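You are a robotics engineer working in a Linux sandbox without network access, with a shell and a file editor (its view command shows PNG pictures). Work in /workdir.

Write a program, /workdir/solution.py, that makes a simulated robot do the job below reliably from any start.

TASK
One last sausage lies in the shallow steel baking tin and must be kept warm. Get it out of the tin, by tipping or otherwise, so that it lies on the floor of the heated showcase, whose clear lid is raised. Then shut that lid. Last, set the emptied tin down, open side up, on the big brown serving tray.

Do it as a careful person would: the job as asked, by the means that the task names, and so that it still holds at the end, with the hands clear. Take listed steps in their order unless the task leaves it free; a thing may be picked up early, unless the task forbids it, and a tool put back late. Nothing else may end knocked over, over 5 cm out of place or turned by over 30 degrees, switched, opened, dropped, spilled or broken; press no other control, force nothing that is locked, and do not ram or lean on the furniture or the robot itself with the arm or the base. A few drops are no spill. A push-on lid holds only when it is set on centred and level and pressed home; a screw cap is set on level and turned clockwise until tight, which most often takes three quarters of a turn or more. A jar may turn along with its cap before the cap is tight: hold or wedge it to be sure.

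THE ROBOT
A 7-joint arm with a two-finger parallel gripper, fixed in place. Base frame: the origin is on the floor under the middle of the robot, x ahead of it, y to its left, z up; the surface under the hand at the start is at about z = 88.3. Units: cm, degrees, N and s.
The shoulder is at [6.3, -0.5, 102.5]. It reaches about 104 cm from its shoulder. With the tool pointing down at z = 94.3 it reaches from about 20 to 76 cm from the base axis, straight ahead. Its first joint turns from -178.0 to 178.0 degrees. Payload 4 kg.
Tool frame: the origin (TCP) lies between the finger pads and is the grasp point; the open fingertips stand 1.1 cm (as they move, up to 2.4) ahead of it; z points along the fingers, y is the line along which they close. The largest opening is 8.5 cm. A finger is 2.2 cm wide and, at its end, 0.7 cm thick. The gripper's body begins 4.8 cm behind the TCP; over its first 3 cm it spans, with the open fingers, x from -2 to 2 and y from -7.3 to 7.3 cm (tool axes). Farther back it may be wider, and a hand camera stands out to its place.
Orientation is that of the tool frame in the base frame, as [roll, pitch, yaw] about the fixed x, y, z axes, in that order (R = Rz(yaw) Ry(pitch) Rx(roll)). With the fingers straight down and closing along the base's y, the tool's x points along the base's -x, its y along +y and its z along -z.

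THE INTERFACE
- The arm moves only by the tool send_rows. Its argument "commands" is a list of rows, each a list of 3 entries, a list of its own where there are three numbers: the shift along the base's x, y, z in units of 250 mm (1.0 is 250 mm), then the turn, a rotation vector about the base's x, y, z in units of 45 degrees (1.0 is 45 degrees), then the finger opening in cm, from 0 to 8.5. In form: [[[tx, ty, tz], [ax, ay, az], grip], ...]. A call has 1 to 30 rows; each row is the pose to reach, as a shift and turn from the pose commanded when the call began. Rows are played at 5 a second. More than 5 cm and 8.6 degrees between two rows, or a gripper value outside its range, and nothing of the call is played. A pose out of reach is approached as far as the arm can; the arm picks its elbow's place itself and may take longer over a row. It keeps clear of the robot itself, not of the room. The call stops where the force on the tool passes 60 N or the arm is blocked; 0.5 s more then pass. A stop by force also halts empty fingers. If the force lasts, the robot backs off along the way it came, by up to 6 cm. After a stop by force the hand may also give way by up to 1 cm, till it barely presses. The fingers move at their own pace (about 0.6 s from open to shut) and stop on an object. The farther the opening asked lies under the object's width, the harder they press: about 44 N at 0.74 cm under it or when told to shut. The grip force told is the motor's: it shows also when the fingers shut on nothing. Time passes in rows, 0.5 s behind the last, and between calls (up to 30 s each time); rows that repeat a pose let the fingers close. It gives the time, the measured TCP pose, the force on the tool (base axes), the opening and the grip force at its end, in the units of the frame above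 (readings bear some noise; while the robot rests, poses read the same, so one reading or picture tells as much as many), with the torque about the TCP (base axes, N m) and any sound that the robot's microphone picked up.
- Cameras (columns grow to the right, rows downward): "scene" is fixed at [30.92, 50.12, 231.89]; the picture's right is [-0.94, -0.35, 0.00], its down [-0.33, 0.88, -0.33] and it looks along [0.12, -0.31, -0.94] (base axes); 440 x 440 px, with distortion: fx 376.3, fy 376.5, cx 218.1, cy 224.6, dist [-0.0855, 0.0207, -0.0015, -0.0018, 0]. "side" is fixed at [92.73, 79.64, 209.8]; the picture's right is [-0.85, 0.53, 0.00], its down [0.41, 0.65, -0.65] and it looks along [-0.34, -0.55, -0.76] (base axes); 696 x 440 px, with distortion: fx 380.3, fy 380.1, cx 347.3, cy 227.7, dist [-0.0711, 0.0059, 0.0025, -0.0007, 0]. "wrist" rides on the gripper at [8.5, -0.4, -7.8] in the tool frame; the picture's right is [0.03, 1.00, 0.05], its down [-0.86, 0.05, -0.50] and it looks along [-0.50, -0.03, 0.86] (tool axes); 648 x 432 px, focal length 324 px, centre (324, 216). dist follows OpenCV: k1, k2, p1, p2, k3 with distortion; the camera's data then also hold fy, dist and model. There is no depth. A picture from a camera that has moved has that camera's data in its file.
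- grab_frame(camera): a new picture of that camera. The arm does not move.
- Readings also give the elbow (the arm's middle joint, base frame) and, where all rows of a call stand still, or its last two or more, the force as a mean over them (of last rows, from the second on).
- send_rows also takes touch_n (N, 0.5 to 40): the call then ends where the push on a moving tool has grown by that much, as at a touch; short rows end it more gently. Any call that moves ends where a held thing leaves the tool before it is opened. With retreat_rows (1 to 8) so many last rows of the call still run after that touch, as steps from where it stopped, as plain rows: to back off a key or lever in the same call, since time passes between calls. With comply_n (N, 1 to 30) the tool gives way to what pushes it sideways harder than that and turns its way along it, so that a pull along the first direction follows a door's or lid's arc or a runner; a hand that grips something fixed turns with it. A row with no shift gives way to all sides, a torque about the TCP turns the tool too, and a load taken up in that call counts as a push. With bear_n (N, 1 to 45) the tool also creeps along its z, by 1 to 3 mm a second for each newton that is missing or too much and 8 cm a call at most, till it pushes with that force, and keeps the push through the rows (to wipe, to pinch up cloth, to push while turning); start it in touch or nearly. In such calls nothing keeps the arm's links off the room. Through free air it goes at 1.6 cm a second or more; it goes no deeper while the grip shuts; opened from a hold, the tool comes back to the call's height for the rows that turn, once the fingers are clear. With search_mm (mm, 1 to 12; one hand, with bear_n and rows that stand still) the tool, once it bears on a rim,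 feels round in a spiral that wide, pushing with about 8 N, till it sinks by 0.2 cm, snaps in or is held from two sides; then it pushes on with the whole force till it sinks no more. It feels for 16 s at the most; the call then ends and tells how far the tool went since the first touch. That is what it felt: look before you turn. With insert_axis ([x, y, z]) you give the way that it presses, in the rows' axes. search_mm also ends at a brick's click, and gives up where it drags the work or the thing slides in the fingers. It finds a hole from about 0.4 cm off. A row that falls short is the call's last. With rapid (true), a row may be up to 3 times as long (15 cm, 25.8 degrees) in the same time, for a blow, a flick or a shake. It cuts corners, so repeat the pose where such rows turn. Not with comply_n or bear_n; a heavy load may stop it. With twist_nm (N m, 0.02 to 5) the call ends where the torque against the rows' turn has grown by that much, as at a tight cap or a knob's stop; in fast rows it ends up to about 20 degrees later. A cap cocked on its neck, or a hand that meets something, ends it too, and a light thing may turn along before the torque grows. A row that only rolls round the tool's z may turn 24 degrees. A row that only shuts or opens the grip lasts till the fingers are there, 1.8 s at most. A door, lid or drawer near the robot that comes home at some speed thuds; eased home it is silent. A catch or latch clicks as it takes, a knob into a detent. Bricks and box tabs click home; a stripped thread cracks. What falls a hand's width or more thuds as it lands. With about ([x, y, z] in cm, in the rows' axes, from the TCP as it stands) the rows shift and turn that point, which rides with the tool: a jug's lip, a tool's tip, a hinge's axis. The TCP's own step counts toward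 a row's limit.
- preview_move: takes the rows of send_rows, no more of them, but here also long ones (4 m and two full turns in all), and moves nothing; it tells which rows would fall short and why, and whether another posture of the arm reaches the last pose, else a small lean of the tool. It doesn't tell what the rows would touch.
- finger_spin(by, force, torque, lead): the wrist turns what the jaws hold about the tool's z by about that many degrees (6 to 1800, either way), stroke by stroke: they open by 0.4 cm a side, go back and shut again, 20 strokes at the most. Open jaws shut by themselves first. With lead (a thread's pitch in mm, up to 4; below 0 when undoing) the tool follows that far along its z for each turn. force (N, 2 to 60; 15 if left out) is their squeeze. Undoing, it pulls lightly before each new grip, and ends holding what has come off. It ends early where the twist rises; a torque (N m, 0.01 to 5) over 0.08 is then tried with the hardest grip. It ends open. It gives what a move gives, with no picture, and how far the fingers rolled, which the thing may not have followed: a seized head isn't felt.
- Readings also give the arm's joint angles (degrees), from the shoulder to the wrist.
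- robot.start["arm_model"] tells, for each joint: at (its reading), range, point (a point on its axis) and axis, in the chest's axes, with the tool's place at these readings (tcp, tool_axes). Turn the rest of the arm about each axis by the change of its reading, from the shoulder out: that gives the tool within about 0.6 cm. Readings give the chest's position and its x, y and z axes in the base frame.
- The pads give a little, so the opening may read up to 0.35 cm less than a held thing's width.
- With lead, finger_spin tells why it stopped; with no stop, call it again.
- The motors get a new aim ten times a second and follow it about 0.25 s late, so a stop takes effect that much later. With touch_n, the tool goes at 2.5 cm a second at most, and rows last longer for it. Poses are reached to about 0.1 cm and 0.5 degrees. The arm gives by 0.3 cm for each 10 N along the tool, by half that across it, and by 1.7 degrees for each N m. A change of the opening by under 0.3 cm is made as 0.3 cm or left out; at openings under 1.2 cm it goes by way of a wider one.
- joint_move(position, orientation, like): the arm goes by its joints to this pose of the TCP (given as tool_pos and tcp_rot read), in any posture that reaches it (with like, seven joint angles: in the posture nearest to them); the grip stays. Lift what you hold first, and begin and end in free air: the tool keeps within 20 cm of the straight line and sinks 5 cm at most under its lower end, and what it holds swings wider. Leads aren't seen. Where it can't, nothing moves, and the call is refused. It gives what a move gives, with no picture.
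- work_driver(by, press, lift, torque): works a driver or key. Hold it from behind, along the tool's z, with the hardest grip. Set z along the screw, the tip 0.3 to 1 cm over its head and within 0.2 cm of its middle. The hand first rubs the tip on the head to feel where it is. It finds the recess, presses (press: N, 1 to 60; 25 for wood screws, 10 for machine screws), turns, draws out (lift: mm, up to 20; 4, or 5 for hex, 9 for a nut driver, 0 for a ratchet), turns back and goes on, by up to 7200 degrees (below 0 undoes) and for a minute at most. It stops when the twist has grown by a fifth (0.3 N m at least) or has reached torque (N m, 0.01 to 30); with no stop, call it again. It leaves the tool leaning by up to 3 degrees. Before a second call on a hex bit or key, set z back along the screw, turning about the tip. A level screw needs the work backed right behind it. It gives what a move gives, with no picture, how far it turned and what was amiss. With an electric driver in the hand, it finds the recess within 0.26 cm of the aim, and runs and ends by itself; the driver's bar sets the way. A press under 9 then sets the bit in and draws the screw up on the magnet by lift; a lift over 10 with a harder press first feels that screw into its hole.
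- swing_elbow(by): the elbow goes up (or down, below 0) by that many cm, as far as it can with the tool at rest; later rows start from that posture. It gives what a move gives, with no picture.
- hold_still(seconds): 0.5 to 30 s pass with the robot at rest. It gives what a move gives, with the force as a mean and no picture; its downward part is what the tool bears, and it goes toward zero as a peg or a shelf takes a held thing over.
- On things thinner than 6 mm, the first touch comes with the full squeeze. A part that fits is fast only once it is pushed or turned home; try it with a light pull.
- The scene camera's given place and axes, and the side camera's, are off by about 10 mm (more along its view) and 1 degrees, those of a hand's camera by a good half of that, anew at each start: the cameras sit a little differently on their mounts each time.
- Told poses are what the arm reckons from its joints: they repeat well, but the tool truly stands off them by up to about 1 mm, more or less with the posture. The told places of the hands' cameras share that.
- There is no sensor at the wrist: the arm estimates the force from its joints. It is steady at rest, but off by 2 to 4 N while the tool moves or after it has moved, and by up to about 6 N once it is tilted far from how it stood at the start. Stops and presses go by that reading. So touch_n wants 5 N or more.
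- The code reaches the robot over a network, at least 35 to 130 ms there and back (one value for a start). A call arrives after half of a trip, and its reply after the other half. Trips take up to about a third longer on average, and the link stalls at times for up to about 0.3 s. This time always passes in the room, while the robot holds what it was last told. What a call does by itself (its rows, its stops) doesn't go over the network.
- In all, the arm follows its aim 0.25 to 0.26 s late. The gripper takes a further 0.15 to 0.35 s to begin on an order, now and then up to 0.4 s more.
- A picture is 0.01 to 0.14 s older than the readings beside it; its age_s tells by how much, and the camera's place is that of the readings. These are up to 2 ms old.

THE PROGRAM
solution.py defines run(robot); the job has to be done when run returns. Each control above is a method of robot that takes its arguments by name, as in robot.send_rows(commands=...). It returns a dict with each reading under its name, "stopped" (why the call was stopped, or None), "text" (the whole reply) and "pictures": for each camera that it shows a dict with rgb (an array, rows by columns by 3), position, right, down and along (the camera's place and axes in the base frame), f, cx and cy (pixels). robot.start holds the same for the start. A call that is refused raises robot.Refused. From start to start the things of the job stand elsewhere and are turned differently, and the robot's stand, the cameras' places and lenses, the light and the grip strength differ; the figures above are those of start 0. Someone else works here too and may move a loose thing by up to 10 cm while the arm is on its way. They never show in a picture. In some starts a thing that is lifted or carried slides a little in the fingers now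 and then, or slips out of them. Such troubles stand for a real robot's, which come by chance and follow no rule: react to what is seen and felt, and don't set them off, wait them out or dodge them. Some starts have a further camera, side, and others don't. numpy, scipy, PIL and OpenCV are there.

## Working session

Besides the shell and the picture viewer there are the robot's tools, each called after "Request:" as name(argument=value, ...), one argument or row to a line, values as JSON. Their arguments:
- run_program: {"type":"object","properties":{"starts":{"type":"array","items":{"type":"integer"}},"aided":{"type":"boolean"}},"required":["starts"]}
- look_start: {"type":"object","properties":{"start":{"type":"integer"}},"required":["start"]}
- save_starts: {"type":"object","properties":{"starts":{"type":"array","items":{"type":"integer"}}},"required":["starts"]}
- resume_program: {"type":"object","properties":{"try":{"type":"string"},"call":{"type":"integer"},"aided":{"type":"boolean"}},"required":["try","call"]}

Start 0 reads:
clock: 0.0
tool_pos: [37.27, 2.38, 112.89]
tcp_rot: [-179.8, 0.2, 180.0]
wrist_force: [0.0, 0.0, 0.0]
ft_torque: [0.0, 0.0, 0.0]
finger_gap: 8.51
grasp_force: 0.2
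joint angles: [30.5, -1.0, 25.9, 92.2, 0.6, 88.5, 175.3]
elbow: [5.9, -0.8, 144.59]
chest position: [-0.02, 0.01, 102.49]
chest axes: [[1.0, 0.0, 0.0], [0.0, 1.0, 0.0], [0.0, 0.0, 1.0]]
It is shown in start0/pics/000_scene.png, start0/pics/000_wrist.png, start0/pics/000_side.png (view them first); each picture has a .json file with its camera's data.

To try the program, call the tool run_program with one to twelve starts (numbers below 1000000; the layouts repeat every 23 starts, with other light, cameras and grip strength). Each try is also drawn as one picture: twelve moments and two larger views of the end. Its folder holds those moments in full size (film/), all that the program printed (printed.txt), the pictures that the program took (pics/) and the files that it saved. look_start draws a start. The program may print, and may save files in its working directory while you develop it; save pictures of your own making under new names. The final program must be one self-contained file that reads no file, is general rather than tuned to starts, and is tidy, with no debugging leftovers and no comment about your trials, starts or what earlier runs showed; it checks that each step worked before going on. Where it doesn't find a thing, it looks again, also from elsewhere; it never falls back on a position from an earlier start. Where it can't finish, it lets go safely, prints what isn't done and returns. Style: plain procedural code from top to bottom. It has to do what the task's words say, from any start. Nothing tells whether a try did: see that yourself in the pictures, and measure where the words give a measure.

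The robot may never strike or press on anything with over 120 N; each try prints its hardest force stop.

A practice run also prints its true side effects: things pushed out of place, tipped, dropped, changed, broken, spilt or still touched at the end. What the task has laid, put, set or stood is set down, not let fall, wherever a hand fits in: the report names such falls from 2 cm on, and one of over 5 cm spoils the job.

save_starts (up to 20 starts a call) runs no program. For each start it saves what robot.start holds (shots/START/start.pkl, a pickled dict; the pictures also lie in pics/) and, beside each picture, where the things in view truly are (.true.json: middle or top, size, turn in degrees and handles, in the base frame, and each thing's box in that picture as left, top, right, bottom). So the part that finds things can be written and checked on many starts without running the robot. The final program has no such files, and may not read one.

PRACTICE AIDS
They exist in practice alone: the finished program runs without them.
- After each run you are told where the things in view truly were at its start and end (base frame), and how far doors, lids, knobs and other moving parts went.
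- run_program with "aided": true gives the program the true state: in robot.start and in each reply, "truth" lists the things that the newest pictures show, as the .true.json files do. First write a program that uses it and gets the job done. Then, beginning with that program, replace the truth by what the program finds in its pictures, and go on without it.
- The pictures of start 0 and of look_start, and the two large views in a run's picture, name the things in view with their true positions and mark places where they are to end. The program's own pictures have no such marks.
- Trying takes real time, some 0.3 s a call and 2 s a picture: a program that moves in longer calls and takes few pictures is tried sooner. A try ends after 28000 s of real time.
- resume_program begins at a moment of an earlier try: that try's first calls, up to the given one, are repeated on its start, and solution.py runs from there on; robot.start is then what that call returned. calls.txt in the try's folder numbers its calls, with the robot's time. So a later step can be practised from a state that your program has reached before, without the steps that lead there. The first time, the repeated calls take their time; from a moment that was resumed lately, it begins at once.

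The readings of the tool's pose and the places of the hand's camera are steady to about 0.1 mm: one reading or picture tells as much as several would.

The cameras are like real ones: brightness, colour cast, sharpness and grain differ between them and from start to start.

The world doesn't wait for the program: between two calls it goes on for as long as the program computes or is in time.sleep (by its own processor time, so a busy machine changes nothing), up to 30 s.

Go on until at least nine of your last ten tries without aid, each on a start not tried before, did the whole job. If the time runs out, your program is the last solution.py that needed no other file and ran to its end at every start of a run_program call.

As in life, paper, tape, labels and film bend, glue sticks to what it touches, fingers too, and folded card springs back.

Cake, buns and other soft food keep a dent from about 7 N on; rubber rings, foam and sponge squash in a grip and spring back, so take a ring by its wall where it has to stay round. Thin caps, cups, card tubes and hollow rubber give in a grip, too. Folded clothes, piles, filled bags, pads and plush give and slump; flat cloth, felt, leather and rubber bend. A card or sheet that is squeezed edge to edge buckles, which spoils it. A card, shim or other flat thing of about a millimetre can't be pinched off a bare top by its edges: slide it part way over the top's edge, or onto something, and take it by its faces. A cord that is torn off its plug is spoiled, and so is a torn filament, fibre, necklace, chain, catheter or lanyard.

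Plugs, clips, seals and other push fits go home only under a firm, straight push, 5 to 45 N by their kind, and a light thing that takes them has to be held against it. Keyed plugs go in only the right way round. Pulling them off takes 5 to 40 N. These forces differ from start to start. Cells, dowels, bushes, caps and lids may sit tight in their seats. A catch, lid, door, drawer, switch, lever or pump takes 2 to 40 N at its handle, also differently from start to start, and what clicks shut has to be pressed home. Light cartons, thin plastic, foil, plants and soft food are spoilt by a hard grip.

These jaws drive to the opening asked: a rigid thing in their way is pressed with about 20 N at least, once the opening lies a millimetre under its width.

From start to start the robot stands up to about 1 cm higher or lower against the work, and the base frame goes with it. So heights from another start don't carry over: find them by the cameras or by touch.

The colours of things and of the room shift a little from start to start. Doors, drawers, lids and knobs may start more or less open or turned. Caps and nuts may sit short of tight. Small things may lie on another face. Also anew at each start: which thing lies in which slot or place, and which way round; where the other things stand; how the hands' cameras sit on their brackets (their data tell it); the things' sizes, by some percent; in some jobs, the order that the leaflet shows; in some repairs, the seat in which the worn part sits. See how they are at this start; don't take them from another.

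```bash
cd /workdir; ls -laR . | head -50; cat start0/pics/*.json; nproc; python3 --version
```

```text
.:
total 16
drwxr-xr-x  4 agent agent 4096 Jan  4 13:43 .
drwxr-xr-x 22 root  root  4096 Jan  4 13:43 ..
drwxr-xr-x  2 agent agent 4096 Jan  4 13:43 pics
drwxr-xr-x  3 agent agent 4096 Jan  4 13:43 start0

./pics:
total 8
drwxr-xr-x 2 agent agent 4096 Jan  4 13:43 .
drwxr-xr-x 4 agent agent 4096 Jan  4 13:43 ..

./start0:
total 12
drwxr-xr-x 3 agent agent 4096 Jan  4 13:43 .
drwxr-xr-x 4 agent agent 4096 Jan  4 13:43 ..
drwxr-xr-x 2 agent agent 4096 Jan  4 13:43 pics

./start0/pics:
total 1008
drwxr-xr-x 2 agent agent   4096 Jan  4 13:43 .
drwxr-xr-x 3 agent agent   4096 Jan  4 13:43 ..
-rw-r--r-- 1 agent agent    277 Jan  1  1970 000_scene.json
-rw-r--r-- 1 agent agent 264989 Jan  1  1970 000_scene.png
-rw-r--r-- 1 agent agent    273 Jan  1  1970 000_side.json
-rw-r--r-- 1 agent agent 435626 Jan  1  1970 000_side.png
-rw-r--r-- 1 agent agent    194 Jan  1  1970 000_wrist.json
-rw-r--r-- 1 agent agent 306683 Jan  1  1970 000_wrist.png
{"position": [30.92, 50.12, 231.89], "right": [-0.9353, -0.3539, 0.0], "down": [-0.3335, 0.8815, -0.3343], "along": [0.1183, -0.3127, -0.9425], "f": 376.3, "cx": 218.1, "cy": 224.6, "fy": 376.5, "dist": [-0.0855, 0.0207, -0.0015, -0.0018, 0], "model": "radial", "age_s": 0.102}{"position": [92.73, 79.64, 209.8], "right": [-0.8461, 0.533, 0.0], "down": [0.4066, 0.6454, -0.6466], "along": [-0.3446, -0.5471, -0.7628], "f": 380.3, "cx": 347.3, "cy": 227.7, "fy": 380.1, "dist": [-0.0711, 0.0059, 0.0025, -0.0007, 0], "model": "radial", "age_s": 0.073}{"position": [28.76, 2.13, 120.72], "right": [-0.0271, 0.9984, -0.0505], "down": [0.8615, 0.0489, 0.5054], "along": [0.507, -0.0298, -0.8614], "f": 323.6, "cx": 324.0, "cy": 216.0, "age_s": 0.1}2
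Python 3.13.15
```

View /workdir/start0/pics/000_scene.png

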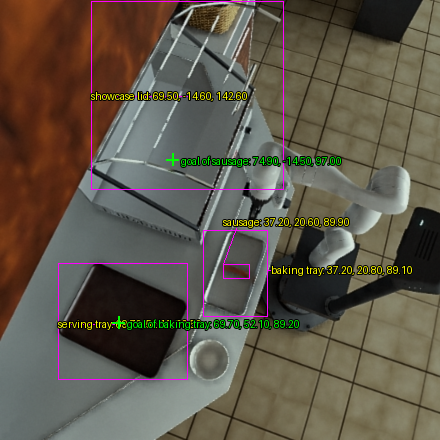

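View /workdir/start0/pics/000_wrist.png

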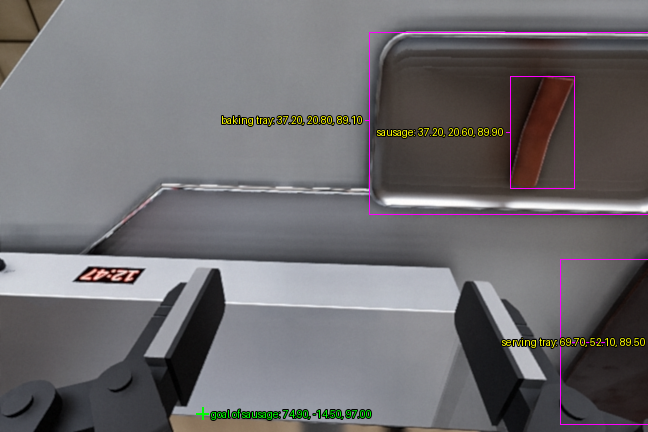

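View /workdir/start0/pics/000_side.png

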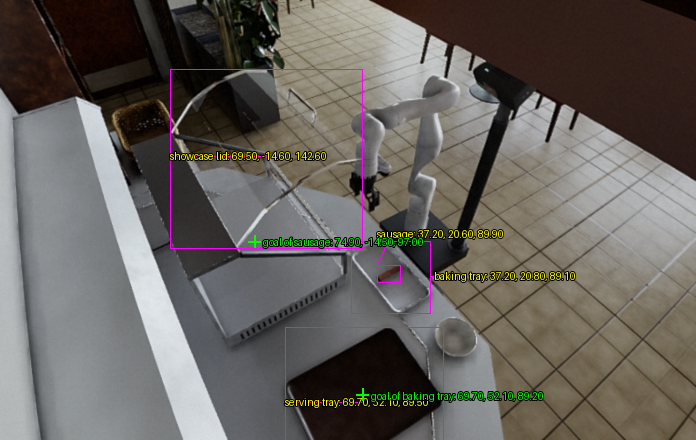

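Request:
save_starts(
  starts=[0,1,2,3,4,5,6,7,8,9,10,11],
)

```text
shots/0: start.pkl, pics/000_scene.true.json, pics/000_wrist.true.json, pics/000_side.true.json
shots/1: start.pkl, pics/000_scene.true.json, pics/000_wrist.true.json, pics/000_side.true.json
shots/2: start.pkl, pics/000_scene.true.json, pics/000_wrist.true.json, pics/000_side.true.json
shots/3: start.pkl, pics/000_scene.true.json, pics/000_wrist.true.json, pics/000_side.true.json
shots/4: start.pkl, pics/000_scene.true.json, pics/000_wrist.true.json, pics/000_side.true.json
shots/5: start.pkl, pics/000_scene.true.json, pics/000_wrist.true.json, pics/000_side.true.json
shots/6: start.pkl, pics/000_scene.true.json, pics/000_wrist.true.json, pics/000_side.true.json
shots/7: start.pkl, pics/000_scene.true.json, pics/000_wrist.true.json, pics/000_side.true.json
shots/8: start.pkl, pics/000_scene.true.json, pics/000_wrist.true.json, pics/000_side.true.json
shots/9: start.pkl, pics/000_scene.true.json, pics/000_wrist.true.json, pics/000_side.true.json
shots/10: start.pkl, pics/000_scene.true.json, pics/000_wrist.true.json, pics/000_side.true.json
shots/11: start.pkl, pics/000_scene.true.json, pics/000_wrist.true.json, pics/000_side.true.json
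```

```bash
cd /workdir; ls -R shots/0; for f in shots/0/pics/*.true.json; do echo $f; cat $f; echo; done; python3 -c "
import pickle
s=pickle.load(open('shots/0/start.pkl','rb'))
for k,v in s.items():
    if k=='pictures':
        for c,p in v.items(): print(c,{a:(b if a!='rgb' else b.shape) for a,b in p.items()})
    else: print(k,v)
"
```

```text
shots/0:
pics
start.pkl

shots/0/pics:
000_scene.json
000_scene.png
000_scene.true.json
000_side.json
000_side.png
000_side.true.json
000_wrist.json
000_wrist.png
000_wrist.true.json
shots/0/pics/000_scene.true.json
{"time_s": 0.0, "things": [{"name": "sausage", "centre": [37.2, 20.6, 89.9], "size": [2.8, 9.9, 2.4], "yaw": -89.0, "tilt": 2, "foot_top_z": [88.6, 91.3], "box": [223, 264, 249, 278]}, {"name": "heated showcase floor", "top": [74.9, -14.5, 97.0], "size": [54.0, 34.0], "yaw": -89.0}, {"name": "showcase lid", "centre": [69.5, -14.6, 142.6], "handles": [[49.6, -14.9, 148.3]], "moves": "turns", "axis": [-0.02, 1.0, 0.0], "pivot": [86.1, -14.3, 133.5], "now": 51.6, "shut_open": [0.0, 72.0], "box": [91, 1, 283, 189]}, {"name": "baking tray", "centre": [37.2, 20.8, 89.1], "size": [30.7, 16.3, 1.4], "yaw": -89.0, "tilt": 1, "foot_top_z": [88.3, 90.0], "box": [203, 230, 267, 316]}, {"name": "serving tray", "centre": [69.7, 52.1, 89.5], "size": [40.3, 29.7, 1.9], "yaw": 178.0, "tilt": 0, "foot_top_z": [88.5, 90.4], "box": [58, 263, 187, 379]}]}
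shots/0/pics/000_side.true.json
{"time_s": 0.0, "things": [{"name": "sausage", "centre": [37.2, 20.6, 89.9], "size": [2.8, 9.9, 2.4], "yaw": -89.0, "tilt": 2, "foot_top_z": [88.6, 91.3], "box": [377, 265, 400, 282]}, {"name": "heated showcase floor", "top": [74.9, -14.5, 97.0], "size": [54.0, 34.0], "yaw": -89.0}, {"name": "showcase lid", "centre": [69.5, -14.6, 142.6], "handles": [[49.6, -14.9, 148.3]], "moves": "turns", "axis": [-0.02, 1.0, 0.0], "pivot": [86.1, -14.3, 133.5], "now": 51.6, "shut_open": [0.0, 72.0], "box": [170, 69, 362, 248]}, {"name": "baking tray", "centre": [37.2, 20.8, 89.1], "size": [30.7, 16.3, 1.4], "yaw": -89.0, "tilt": 1, "foot_top_z": [88.3, 90.0], "box": [351, 241, 430, 313]}, {"name": "serving tray", "centre": [69.7, 52.1, 89.5], "size": [40.3, 29.7, 1.9], "yaw": 178.0, "tilt": 0, "foot_top_z": [88.5, 90.4], "box": [285, 327, 443, 474]}]}
shots/0/pics/000_wrist.true.json
{"time_s": 0.0, "things": [{"name": "sausage", "centre": [37.2, 20.6, 89.9], "size": [2.8, 9.9, 2.4], "yaw": -89.0, "tilt": 2, "foot_top_z": [88.6, 91.3], "box": [510, 76, 574, 188]}, {"name": "heated showcase floor", "top": [74.9, -14.5, 97.0], "size": [54.0, 34.0], "yaw": -89.0}, {"name": "showcase lid", "centre": [69.5, -14.6, 142.6], "handles": [[49.6, -14.9, 148.3]], "moves": "turns", "axis": [-0.02, 1.0, 0.0], "pivot": [86.1, -14.3, 133.5], "now": 51.6, "shut_open": [0.0, 72.0]}, {"name": "baking tray", "centre": [37.2, 20.8, 89.1], "size": [30.7, 16.3, 1.4], "yaw": -89.0, "tilt": 1, "foot_top_z": [88.3, 90.0], "box": [369, 32, 648, 214]}, {"name": "serving tray", "centre": [69.7, 52.1, 89.5], "size": [40.3, 29.7, 1.9], "yaw": 178.0, "tilt": 0, "foot_top_z": [88.5, 90.4], "box": [560, 259, 648, 424]}]}
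stopped None
text clock: 0.0
tool_pos: [37.27, 2.38, 112.89]
tcp_rot: [-179.8, 0.2, 180.0]
wrist_force: [0.0, 0.0, 0.0]
ft_torque: [0.0, 0.0, 0.0]
finger_gap: 8.51
grasp_force: 0.2
joint angles: [30.5, -1.0, 25.9, 92.2, 0.6, 88.5, 175.3]
elbow: [5.9, -0.8, 144.59]
chest position: [-0.02, 0.01, 102.49]
chest axes: [[1.0, 0.0, 0.0], [0.0, 1.0, 0.0], [0.0, 0.0, 1.0]]
clock 0.0
tool_pos [37.27, 2.38, 112.89]
tcp_rot [-179.8, 0.2, 180.0]
wrist_force [0.0, 0.0, 0.0]
ft_torque [0.0, 0.0, 0.0]
finger_gap 8.51
grasp_force 0.2
joint angles [30.5, -1.0, 25.9, 92.2, 0.6, 88.5, 175.3]
elbow [5.9, -0.8, 144.59]
chest position [-0.02, 0.01, 102.49]
chest axes [[1.0, 0.0, 0.0], [0.0, 1.0, 0.0], [0.0, 0.0, 1.0]]
scene {'position': array([ 30.92,  50.12, 231.89]), 'right': array([-0.9353, -0.3539,  0.    ]), 'down': array([-0.3335,  0.8815, -0.3343]), 'along': array([ 0.1183, -0.3127, -0.9425]), 'f': 376.3, 'cx': 218.1, 'cy': 224.6, 'fy': 376.5, 'dist': array([-0.0855,  0.0207, -0.0015, -0.0018,  0.    ]), 'model': 'radial', 'age_s': 0.102, 'rgb': (440, 440, 3)}
wrist {'position': array([ 28.76,   2.13, 120.72]), 'right': array([-0.0271,  0.9984, -0.0505]), 'down': array([0.8615, 0.0489, 0.5054]), 'along': array([ 0.507 , -0.0298, -0.8614]), 'f': 323.6, 'cx': 324.0, 'cy': 216.0, 'age_s': 0.1, 'rgb': (432, 648, 3)}
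side {'position': array([ 92.73,  79.64, 209.8 ]), 'right': array([-0.8461,  0.533 ,  0.    ]), 'down': array([ 0.4066,  0.6454, -0.6466]), 'along': array([-0.3446, -0.5471, -0.7628]), 'f': 380.3, 'cx': 347.3, 'cy': 227.7, 'fy': 380.1, 'dist': array([-0.0711,  0.0059,  0.0025, -0.0007,  0.    ]), 'model': 'radial', 'age_s': 0.073, 'rgb': (440, 696, 3)}
arm_model {'at': [30.52, -1.02, 25.85, 92.22, 0.65, 88.54, 175.27], 'range': [[-175.0, 175.0], [-126.0, 126.0], [-175.0, 175.0], [2.0, 145.0], [-175.0, 175.0], [-117.0, 117.0], [-175.0, 175.0]], 'point': [[6.0, 0.0, -12.84], [6.27, -0.46, 0.0], [6.27, -1.2, 21.03], [5.9, -0.76, 42.07], [26.62, 1.58, 41.61], [37.17, 2.46, 41.37], [37.22, 2.42, 24.62]], 'axis': [[0.0, 0.0, 1.0], [-0.5079, 0.8614, 0.0], [0.0153, 0.009, -0.9998], [-0.0815, 0.9966, 0.0077], [-0.9964, -0.0816, 0.0227], [-0.0817, 0.9967, -0.0036], [-0.0032, 0.0033, 1.0]], 'slides': [False, False, False, False, False, False, False], 'tcp': [37.27, 2.38, 10.42], 'tool_axes': [[-1.0, 0.0008, -0.0032], [0.0008, 1.0, -0.0033], [0.0032, -0.0033, -1.0]]}
```

```bash
cd /workdir; python3 -c "
import pickle,json
for i in range(12):
    s=pickle.load(open(f'shots/{i}/start.pkl','rb'))
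    print(i,s['tool_pos'],s['tcp_rot'],{c:p['position'] for c,p in s['pictures'].items()})
    t=json.load(open(f'shots/{i}/pics/000_scene.true.json'))
    for o in (t if isinstance(t,list) else t.get('things',t)): print('   ',o)
"
```

```text
0 [37.27, 2.38, 112.89] [-179.8, 0.2, 180.0] {'scene': array([ 30.92,  50.12, 231.89]), 'wrist': array([ 28.76,   2.13, 120.72]), 'side': array([ 92.73,  79.64, 209.8 ])}
    {'name': 'sausage', 'centre': [37.2, 20.6, 89.9], 'size': [2.8, 9.9, 2.4], 'yaw': -89.0, 'tilt': 2, 'foot_top_z': [88.6, 91.3], 'box': [223, 264, 249, 278]}
    {'name': 'heated showcase floor', 'top': [74.9, -14.5, 97.0], 'size': [54.0, 34.0], 'yaw': -89.0}
    {'name': 'showcase lid', 'centre': [69.5, -14.6, 142.6], 'handles': [[49.6, -14.9, 148.3]], 'moves': 'turns', 'axis': [-0.02, 1.0, 0.0], 'pivot': [86.1, -14.3, 133.5], 'now': 51.6, 'shut_open': [0.0, 72.0], 'box': [91, 1, 283, 189]}
    {'name': 'baking tray', 'centre': [37.2, 20.8, 89.1], 'size': [30.7, 16.3, 1.4], 'yaw': -89.0, 'tilt': 1, 'foot_top_z': [88.3, 90.0], 'box': [203, 230, 267, 316]}
    {'name': 'serving tray', 'centre': [69.7, 52.1, 89.5], 'size': [40.3, 29.7, 1.9], 'yaw': 178.0, 'tilt': 0, 'foot_top_z': [88.5, 90.4], 'box': [58, 263, 187, 379]}
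1 [37.14, 3.1, 112.9] [180.0, 0.0, -180.0] {'scene': array([-22.93,  85.32, 201.43]), 'wrist': array([ 29.16,   3.18, 120.68]), 'side': array([-31.65, 190.83, 186.4 ])}
    {'name': 'sausage', 'centre': [30.2, 20.6, 90.1], 'size': [2.5, 8.9, 2.2], 'yaw': -91.0, 'tilt': 2, 'foot_top_z': [88.9, 91.3], 'box': [225, 269, 244, 285]}
    {'name': 'heated showcase floor', 'top': [66.6, -16.8, 97.3], 'size': [54.0, 34.0], 'yaw': -91.0}
    {'name': 'showcase lid', 'centre': [62.8, -16.7, 145.3], 'handles': [[44.1, -16.4, 154.0]], 'moves': 'turns', 'axis': [0.02, 1.0, 0.0], 'pivot': [77.8, -17.0, 133.8], 'now': 60.5, 'shut_open': [0.0, 72.0], 'box': [158, 58, 330, 129]}
    {'name': 'baking tray', 'centre': [30.2, 20.8, 89.4], 'size': [30.7, 16.3, 1.4], 'yaw': -91.0, 'tilt': 1, 'foot_top_z': [88.6, 90.2], 'box': [193, 248, 271, 312]}
    {'name': 'serving tray', 'centre': [63.2, 61.6, 89.7], 'size': [40.2, 29.7, 1.9], 'yaw': 151.0, 'tilt': 0, 'foot_top_z': [88.8, 90.7], 'box': [57, 246, 144, 347]}
2 [48.82, -10.3, 112.94] [180.0, 0.0, -180.0] {'scene': array([ 17.44,   8.92, 232.15]), 'wrist': array([ 41.21, -10.68, 120.39]), 'side': array([   7.96, -101.24,  225.65])}
    {'name': 'sausage', 'centre': [40.1, 1.2, 88.6], 'size': [2.7, 9.5, 2.3], 'yaw': -89.0, 'tilt': 1, 'foot_top_z': [87.4, 89.9], 'box': [222, 251, 236, 278]}
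    {'name': 'heated showcase floor', 'top': [77.9, -32.5, 95.8], 'size': [54.0, 34.0], 'yaw': -89.0}
    {'name': 'showcase lid', 'centre': [75.2, -32.6, 145.1], 'handles': [[57.3, -33.0, 155.4]], 'moves': 'turns', 'axis': [-0.02, 1.0, 0.0], 'pivot': [89.1, -32.2, 132.3], 'now': 65.6, 'shut_open': [0.0, 72.0], 'box': [185, 4, 473, 145]}
    {'name': 'baking tray', 'centre': [40.1, 1.4, 87.9], 'size': [31.1, 16.5, 1.5], 'yaw': -89.0, 'tilt': 1, 'foot_top_z': [87.1, 88.7], 'box': [181, 233, 277, 300]}
    {'name': 'serving tray', 'centre': [77.4, 39.2, 88.2], 'size': [40.8, 30.1, 1.9], 'yaw': 169.0, 'tilt': 0, 'foot_top_z': [87.3, 89.2], 'box': [56, 144, 141, 259]}
3 [49.2, -8.24, 112.93] [180.0, 0.0, -180.0] {'scene': array([ 96.86,  80.08, 196.62]), 'wrist': array([ 40.65,  -7.94, 120.84]), 'side': array([-15.57,  90.77, 224.07])}
    {'name': 'sausage', 'centre': [37.5, -1.9, 89.7], 'size': [2.6, 9.1, 2.2], 'yaw': -91.0, 'tilt': 1, 'foot_top_z': [88.5, 90.8], 'box': [241, 230, 262, 242]}
    {'name': 'heated showcase floor', 'top': [74.1, -24.4, 96.8], 'size': [54.0, 34.0], 'yaw': -91.0}
    {'name': 'showcase lid', 'centre': [72.9, -24.4, 147.6], 'handles': [[56.2, -24.0, 159.8]], 'moves': 'turns', 'axis': [0.02, 1.0, 0.0], 'pivot': [85.2, -24.6, 133.3], 'now': 71.9, 'shut_open': [0.0, 72.0], 'box': [76, 37, 225, 208]}
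    {'name': 'baking tray', 'centre': [37.5, -1.7, 89.0], 'size': [32.7, 17.4, 1.5], 'yaw': -91.0, 'tilt': 1, 'foot_top_z': [88.1, 89.9], 'box': [219, 208, 289, 270]}
    {'name': 'serving tray', 'centre': [76.0, 33.3, 89.3], 'size': [42.9, 31.6, 2.0], 'yaw': -86.0, 'tilt': 0, 'foot_top_z': [88.3, 90.3], 'box': [138, 284, 289, 438]}
    {'name': 'cereal bowl', 'centre': [38.9, 25.5, 90.9], 'size': [13.6, 12.9, 5.5], 'yaw': -41.0, 'tilt': 0, 'foot_top_z': [88.1, 93.6], 'box': [271, 263, 309, 296]}
    {'name': 'showcase heat dial', 'centre': [51.5, -45.9, 93.3], 'handles': [[50.7, -45.9, 93.3]], 'moves': 'turns', 'axis': [1.0, -0.02, 0.0], 'pivot': [52.6, -46.0, 93.3], 'now': 0.0, 'shut_open': [0.0, 180.0]}
4 [37.22, 2.58, 112.95] [-179.8, 0.0, 179.9] {'scene': array([ 28.44, 119.04, 185.34]), 'wrist': array([ 29.2,   2.6, 121. ]), 'side': array([  4.09, -49.56, 209.56])}
    {'name': 'sausage', 'centre': [32.0, 17.5, 88.7], 'size': [2.4, 8.6, 2.1], 'yaw': -85.0, 'tilt': 1, 'foot_top_z': [87.6, 89.8], 'box': [250, 231, 269, 237]}
    {'name': 'heated showcase floor', 'top': [71.6, -13.0, 95.9], 'size': [54.0, 34.0], 'yaw': -85.0}
    {'name': 'showcase lid', 'centre': [66.5, -13.4, 141.8], 'handles': [[46.8, -15.0, 147.9]], 'moves': 'turns', 'axis': [-0.08, 1.0, 0.0], 'pivot': [82.8, -12.0, 132.4], 'now': 52.7, 'shut_open': [0.0, 72.0], 'box': [138, 53, 250, 132]}
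    {'name': 'baking tray', 'centre': [31.9, 17.6, 88.1], 'size': [31.6, 16.8, 1.5], 'yaw': -85.0, 'tilt': 1, 'foot_top_z': [87.2, 88.9], 'box': [238, 210, 280, 264]}
    {'name': 'serving tray', 'centre': [65.5, 56.4, 88.4], 'size': [41.4, 30.6, 2.0], 'yaw': 121.0, 'tilt': 0, 'foot_top_z': [87.4, 89.4], 'box': [108, 246, 212, 357]}
5 [49.34, 6.58, 112.95] [179.9, 0.1, 180.0] {'scene': array([  0.7 , -63.1 , 194.18]), 'wrist': array([ 41.43,   6.07, 120.39]), 'side': array([  7.18, 146.46, 211.61])}
    {'name': 'sausage', 'centre': [38.1, -7.2, 89.4], 'size': [2.4, 8.5, 2.1], 'yaw': -88.0, 'tilt': 1, 'foot_top_z': [88.2, 90.5], 'box': [98, 280, 124, 307]}
    {'name': 'heated showcase floor', 'top': [69.7, -35.1, 96.5], 'size': [54.0, 34.0], 'yaw': -88.0}
    {'name': 'showcase lid', 'centre': [66.1, -35.2, 144.8], 'handles': [[47.5, -35.8, 153.7]], 'moves': 'turns', 'axis': [-0.03, 1.0, 0.0], 'pivot': [80.9, -34.8, 133.0], 'now': 61.3, 'shut_open': [0.0, 72.0], 'box': [76, 54, 438, 232]}
    {'name': 'baking tray', 'centre': [38.1, -7.0, 88.7], 'size': [30.3, 16.1, 1.4], 'yaw': -88.0, 'tilt': 1, 'foot_top_z': [87.8, 89.6], 'box': [55, 251, 169, 342]}
    {'name': 'serving tray', 'centre': [85.6, 28.5, 89.0], 'size': [39.7, 29.3, 1.9], 'yaw': -25.0, 'tilt': 0, 'foot_top_z': [88.0, 89.9], 'box': [80, 114, 191, 194]}
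    {'name': 'cereal bowl', 'centre': [30.9, 22.8, 90.6], 'size': [13.6, 12.9, 5.5], 'yaw': -51.0, 'tilt': 0, 'foot_top_z': [87.8, 93.3], 'box': [-9, 234, 40, 273]}
6 [37.02, 3.97, 112.86] [-179.9, 0.0, -179.8] {'scene': array([-42.15, -95.38, 205.58]), 'wrist': array([ 28.42,   3.82, 120.71]), 'side': array([ 87.17,  77.44, 203.07])}
    {'name': 'sausage', 'centre': [32.9, -5.6, 90.3], 'size': [2.5, 8.7, 2.1], 'yaw': -91.0, 'tilt': 2, 'foot_top_z': [89.1, 91.5], 'box': [143, 314, 170, 335]}
    {'name': 'heated showcase floor', 'top': [69.6, -38.6, 97.5], 'size': [54.0, 34.0], 'yaw': -90.0}
    {'name': 'showcase lid', 'centre': [67.7, -38.6, 147.6], 'handles': [[50.4, -38.5, 158.8]], 'moves': 'turns', 'axis': [0.01, 1.0, 0.0], 'pivot': [80.8, -38.7, 134.0], 'now': 68.7, 'shut_open': [0.0, 72.0], 'box': [198, 82, 444, 197]}
    {'name': 'baking tray', 'centre': [32.9, -5.4, 89.6], 'size': [30.3, 16.1, 1.4], 'yaw': -90.0, 'tilt': 1, 'foot_top_z': [88.8, 90.4], 'box': [104, 288, 211, 366]}
    {'name': 'serving tray', 'centre': [77.9, 34.8, 90.0], 'size': [39.8, 29.4, 1.9], 'yaw': 82.0, 'tilt': 0, 'foot_top_z': [89.0, 90.9], 'box': [118, 174, 233, 246]}
    {'name': 'cereal bowl', 'centre': [29.8, 29.7, 91.6], 'size': [13.6, 12.9, 5.5], 'yaw': -51.0, 'tilt': 0, 'foot_top_z': [88.8, 94.3], 'box': [50, 252, 84, 282]}
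7 [37.29, -2.41, 112.92] [-180.0, 0.0, 180.0] {'scene': array([ 24.5 ,  -1.5 , 229.01]), 'wrist': array([ 29.14,  -2.48, 120.45]), 'side': array([ 57.66, 100.06, 186.06])}
    {'name': 'sausage', 'centre': [37.5, 9.7, 89.6], 'size': [2.6, 9.3, 2.3], 'yaw': -92.0, 'tilt': 1, 'foot_top_z': [88.4, 90.8], 'box': [193, 237, 211, 262]}
    {'name': 'heated showcase floor', 'top': [68.3, -20.0, 96.7], 'size': [54.0, 34.0], 'yaw': -92.0}
    {'name': 'showcase lid', 'centre': [64.1, -19.8, 144.0], 'handles': [[45.0, -19.3, 151.9]], 'moves': 'turns', 'axis': [0.03, 1.0, 0.0], 'pivot': [79.5, -20.3, 133.2], 'now': 58.0, 'shut_open': [0.0, 72.0], 'box': [207, 86, 446, 322]}
    {'name': 'baking tray', 'centre': [37.5, 9.9, 88.9], 'size': [32.2, 17.1, 1.5], 'yaw': -92.0, 'tilt': 1, 'foot_top_z': [87.9, 89.8], 'box': [153, 209, 227, 280]}
    {'name': 'serving tray', 'centre': [77.7, 37.0, 89.2], 'size': [42.2, 31.2, 2.0], 'yaw': 41.0, 'tilt': 0, 'foot_top_z': [88.2, 90.2], 'box': [137, 63, 239, 181]}
    {'name': 'showcase heat dial', 'centre': [45.6, -41.3, 93.2], 'handles': [[44.8, -41.3, 93.2]], 'moves': 'turns', 'axis': [1.0, -0.03, 0.0], 'pivot': [46.7, -41.4, 93.2], 'now': 0.0, 'shut_open': [0.0, 180.0], 'box': [342, 293, 353, 303]}
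8 [37.34, 0.72, 112.94] [180.0, 0.0, -180.0] {'scene': array([ 13.93, -74.19, 186.62]), 'wrist': array([ 29.28,   0.67, 120.85]), 'side': array([ 82.29,  84.09, 216.44])}
    {'name': 'sausage', 'centre': [31.3, 12.9, 89.5], 'size': [2.5, 8.8, 2.2], 'yaw': -85.0, 'tilt': 1, 'foot_top_z': [88.3, 90.6], 'box': [129, 313, 167, 334]}
    {'name': 'heated showcase floor', 'top': [71.1, -16.1, 96.7], 'size': [54.0, 34.0], 'yaw': -85.0}
    {'name': 'showcase lid', 'centre': [65.9, -16.6, 142.5], 'handles': [[46.2, -18.4, 148.4]], 'moves': 'turns', 'axis': [-0.09, 1.0, 0.0], 'pivot': [82.3, -15.0, 133.2], 'now': 52.3, 'shut_open': [0.0, 72.0], 'box': [183, 72, 456, 338]}
    {'name': 'baking tray', 'centre': [31.3, 13.1, 88.8], 'size': [31.7, 16.8, 1.5], 'yaw': -85.0, 'tilt': 1, 'foot_top_z': [88.0, 89.7], 'box': [95, 273, 206, 386]}
    {'name': 'serving tray', 'centre': [72.0, 58.7, 89.2], 'size': [41.6, 30.7, 2.0], 'yaw': 162.0, 'tilt': 0, 'foot_top_z': [88.2, 90.1], 'box': [200, 155, 305, 216]}
9 [37.4, -0.24, 112.99] [179.9, 0.2, 179.9] {'scene': array([ 37.22, 105.76, 195.45]), 'wrist': array([ 29.26,   0.2 , 120.62]), 'side': array([ -3.13, -64.57, 195.51])}
    {'name': 'sausage', 'centre': [31.3, 21.9, 90.3], 'size': [2.7, 9.5, 2.3], 'yaw': -89.0, 'tilt': 1, 'foot_top_z': [89.0, 91.5], 'box': [244, 267, 266, 274]}
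    {'name': 'heated showcase floor', 'top': [69.1, -22.2, 97.4], 'size': [54.0, 34.0], 'yaw': -89.0}
    {'name': 'showcase lid', 'centre': [64.4, -22.2, 144.2], 'handles': [[45.1, -22.6, 151.4]], 'moves': 'turns', 'axis': [-0.02, 1.0, 0.0], 'pivot': [80.3, -22.0, 133.9], 'now': 56.0, 'shut_open': [0.0, 72.0], 'box': [137, 64, 245, 156]}
    {'name': 'baking tray', 'centre': [31.3, 22.1, 89.5], 'size': [31.1, 16.5, 1.5], 'yaw': -89.0, 'tilt': 1, 'foot_top_z': [88.7, 90.4], 'box': [234, 243, 276, 304]}
    {'name': 'serving tray', 'centre': [74.7, 49.2, 89.9], 'size': [40.8, 30.1, 1.9], 'yaw': -62.0, 'tilt': 0, 'foot_top_z': [88.9, 90.8], 'box': [92, 266, 190, 378]}
10 [37.34, 1.26, 112.93] [-179.9, 0.1, -179.9] {'scene': array([ 12.94, -77.32, 189.01]), 'wrist': array([ 29.62,   1.09, 120.68]), 'side': array([ 45.87, 115.86, 188.97])}
    {'name': 'sausage', 'centre': [34.0, 16.1, 88.9], 'size': [2.4, 8.5, 2.1], 'yaw': -89.0, 'tilt': 1, 'foot_top_z': [87.8, 90.0], 'box': [129, 300, 164, 317]}
    {'name': 'heated showcase floor', 'top': [71.4, -16.2, 96.1], 'size': [54.0, 34.0], 'yaw': -89.0}
    {'name': 'showcase lid', 'centre': [69.0, -16.2, 145.7], 'handles': [[51.3, -16.5, 156.4]], 'moves': 'turns', 'axis': [-0.01, 1.0, 0.0], 'pivot': [82.6, -16.1, 132.6], 'now': 66.8, 'shut_open': [0.0, 72.0], 'box': [195, 38, 444, 240]}
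    {'name': 'baking tray', 'centre': [34.0, 16.2, 88.2], 'size': [30.6, 16.3, 1.4], 'yaw': -89.0, 'tilt': 1, 'foot_top_z': [87.4, 89.1], 'box': [100, 263, 198, 363]}
    {'name': 'serving tray', 'centre': [68.5, 53.0, 88.6], 'size': [40.2, 29.6, 1.9], 'yaw': 103.0, 'tilt': 0, 'foot_top_z': [87.6, 89.5], 'box': [142, 156, 287, 245]}
11 [37.34, -0.15, 112.93] [-179.9, 0.1, 180.0] {'scene': array([ 25.97, -15.32, 232.8 ]), 'wrist': array([ 29.25,   0.29, 120.91]), 'side': array([ 45.29, 107.19, 180.52])}
    {'name': 'sausage', 'centre': [39.7, 25.3, 89.6], 'size': [2.4, 8.5, 2.1], 'yaw': -95.0, 'tilt': 1, 'foot_top_z': [88.5, 90.7], 'box': [158, 207, 181, 226]}
    {'name': 'heated showcase floor', 'top': [72.3, -22.7, 96.8], 'size': [54.0, 34.0], 'yaw': -95.0}
    {'name': 'showcase lid', 'centre': [68.7, -22.4, 145.0], 'handles': [[50.1, -20.6, 153.9]], 'moves': 'turns', 'axis': [0.1, 1.0, 0.0], 'pivot': [83.4, -23.8, 133.3], 'now': 61.3, 'shut_open': [0.0, 72.0], 'box': [233, 108, 447, 422]}
    {'name': 'baking tray', 'centre': [39.7, 25.4, 89.0], 'size': [32.9, 17.5, 1.5], 'yaw': -95.0, 'tilt': 1, 'foot_top_z': [88.1, 89.9], 'box': [124, 168, 205, 266]}
    {'name': 'serving tray', 'centre': [82.4, 37.5, 89.3], 'size': [43.2, 31.9, 2.1], 'yaw': 89.0, 'tilt': 0, 'foot_top_z': [88.3, 90.3], 'box': [171, 56, 312, 184]}
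```

Request:
save_starts(
  starts=[12,13,14,15,16,17,18,19,20,21,22,23,24,25,26,27,28,29,30,31],
)

```text
shots/12: start.pkl, pics/000_scene.true.json, pics/000_wrist.true.json, pics/000_side.true.json
shots/13: start.pkl, pics/000_scene.true.json, pics/000_wrist.true.json, pics/000_side.true.json
shots/14: start.pkl, pics/000_scene.true.json, pics/000_wrist.true.json, pics/000_side.true.json
shots/15: start.pkl, pics/000_scene.true.json, pics/000_wrist.true.json, pics/000_side.true.json
shots/16: start.pkl, pics/000_scene.true.json, pics/000_wrist.true.json, pics/000_side.true.json
shots/17: start.pkl, pics/000_scene.true.json, pics/000_wrist.true.json, pics/000_side.true.json
shots/18: start.pkl, pics/000_scene.true.json, pics/000_wrist.true.json, pics/000_side.true.json
shots/19: start.pkl, pics/000_scene.true.json, pics/000_wrist.true.json, pics/000_side.true.json
shots/20: start.pkl, pics/000_scene.true.json, pics/000_wrist.true.json, pics/000_side.true.json
shots/21: start.pkl, pics/000_scene.true.json, pics/000_wrist.true.json, pics/000_side.true.json
shots/22: start.pkl, pics/000_scene.true.json, pics/000_wrist.true.json, pics/000_side.true.json
shots/23: start.pkl, pics/000_scene.true.json, pics/000_wrist.true.json, pics/000_side.true.json
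shots/24: start.pkl, pics/000_scene.true.json, pics/000_wrist.true.json, pics/000_side.true.json
shots/25: start.pkl, pics/000_scene.true.json, pics/000_wrist.true.json, pics/000_side.true.json
shots/26: start.pkl, pics/000_scene.true.json, pics/000_wrist.true.json, pics/000_side.true.json
shots/27: start.pkl, pics/000_scene.true.json, pics/000_wrist.true.json, pics/000_side.true.json
shots/28: start.pkl, pics/000_scene.true.json, pics/000_wrist.true.json, pics/000_side.true.json
shots/29: start.pkl, pics/000_scene.true.json, pics/000_wrist.true.json, pics/000_side.true.json
shots/30: start.pkl, pics/000_scene.true.json, pics/000_wrist.true.json, pics/000_side.true.json
shots/31: start.pkl, pics/000_scene.true.json, pics/000_wrist.true.json, pics/000_side.true.json
```

```bash
cd /workdir; mkdir -p dev/out; cat > dev/montage.py <<'E'
import sys,cv2,numpy as np
def montage(files,cols,out,scale=1.0,labels=None):
    ims=[cv2.imread(f) if isinstance(f,str) else f for f in files]
    ims=[cv2.resize(i,None,fx=scale,fy=scale,interpolation=cv2.INTER_AREA if scale<1 else cv2.INTER_CUBIC) for i in ims if i is not None]
    h=max(i.shape[0] for i in ims);w=max(i.shape[1] for i in ims)
    rows=(len(ims)+cols-1)//cols
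    M=np.zeros((rows*h,cols*w,3),np.uint8)
    for k,i in enumerate(ims):
        if labels: cv2.putText(i,str(labels[k]),(4,18),0,0.6,(0,255,255),2)
        M[k//cols*h:k//cols*h+i.shape[0],k%cols*w:k%cols*w+i.shape[1]]=i
    cv2.imwrite(out,M)
if __name__=='__main__':
    montage(sys.argv[4:],int(sys.argv[2]),sys.argv[1],float(sys.argv[3]),[f[-28:] for f in sys.argv[4:]])
E
python3 dev/montage.py dev/out/m1.png 4 1 $(for i in $(seq 0 11); do echo shots/$i/pics/000_scene.png; done)
python3 dev/montage.py dev/out/m2.png 3 0.9 $(for i in $(seq 0 11); do echo shots/$i/pics/000_wrist.png; done)
python3 dev/montage.py dev/out/m3.png 3 0.9 $(for i in $(seq 0 11); do echo shots/$i/pics/000_side.png; done)
```

```text
(no output)
```

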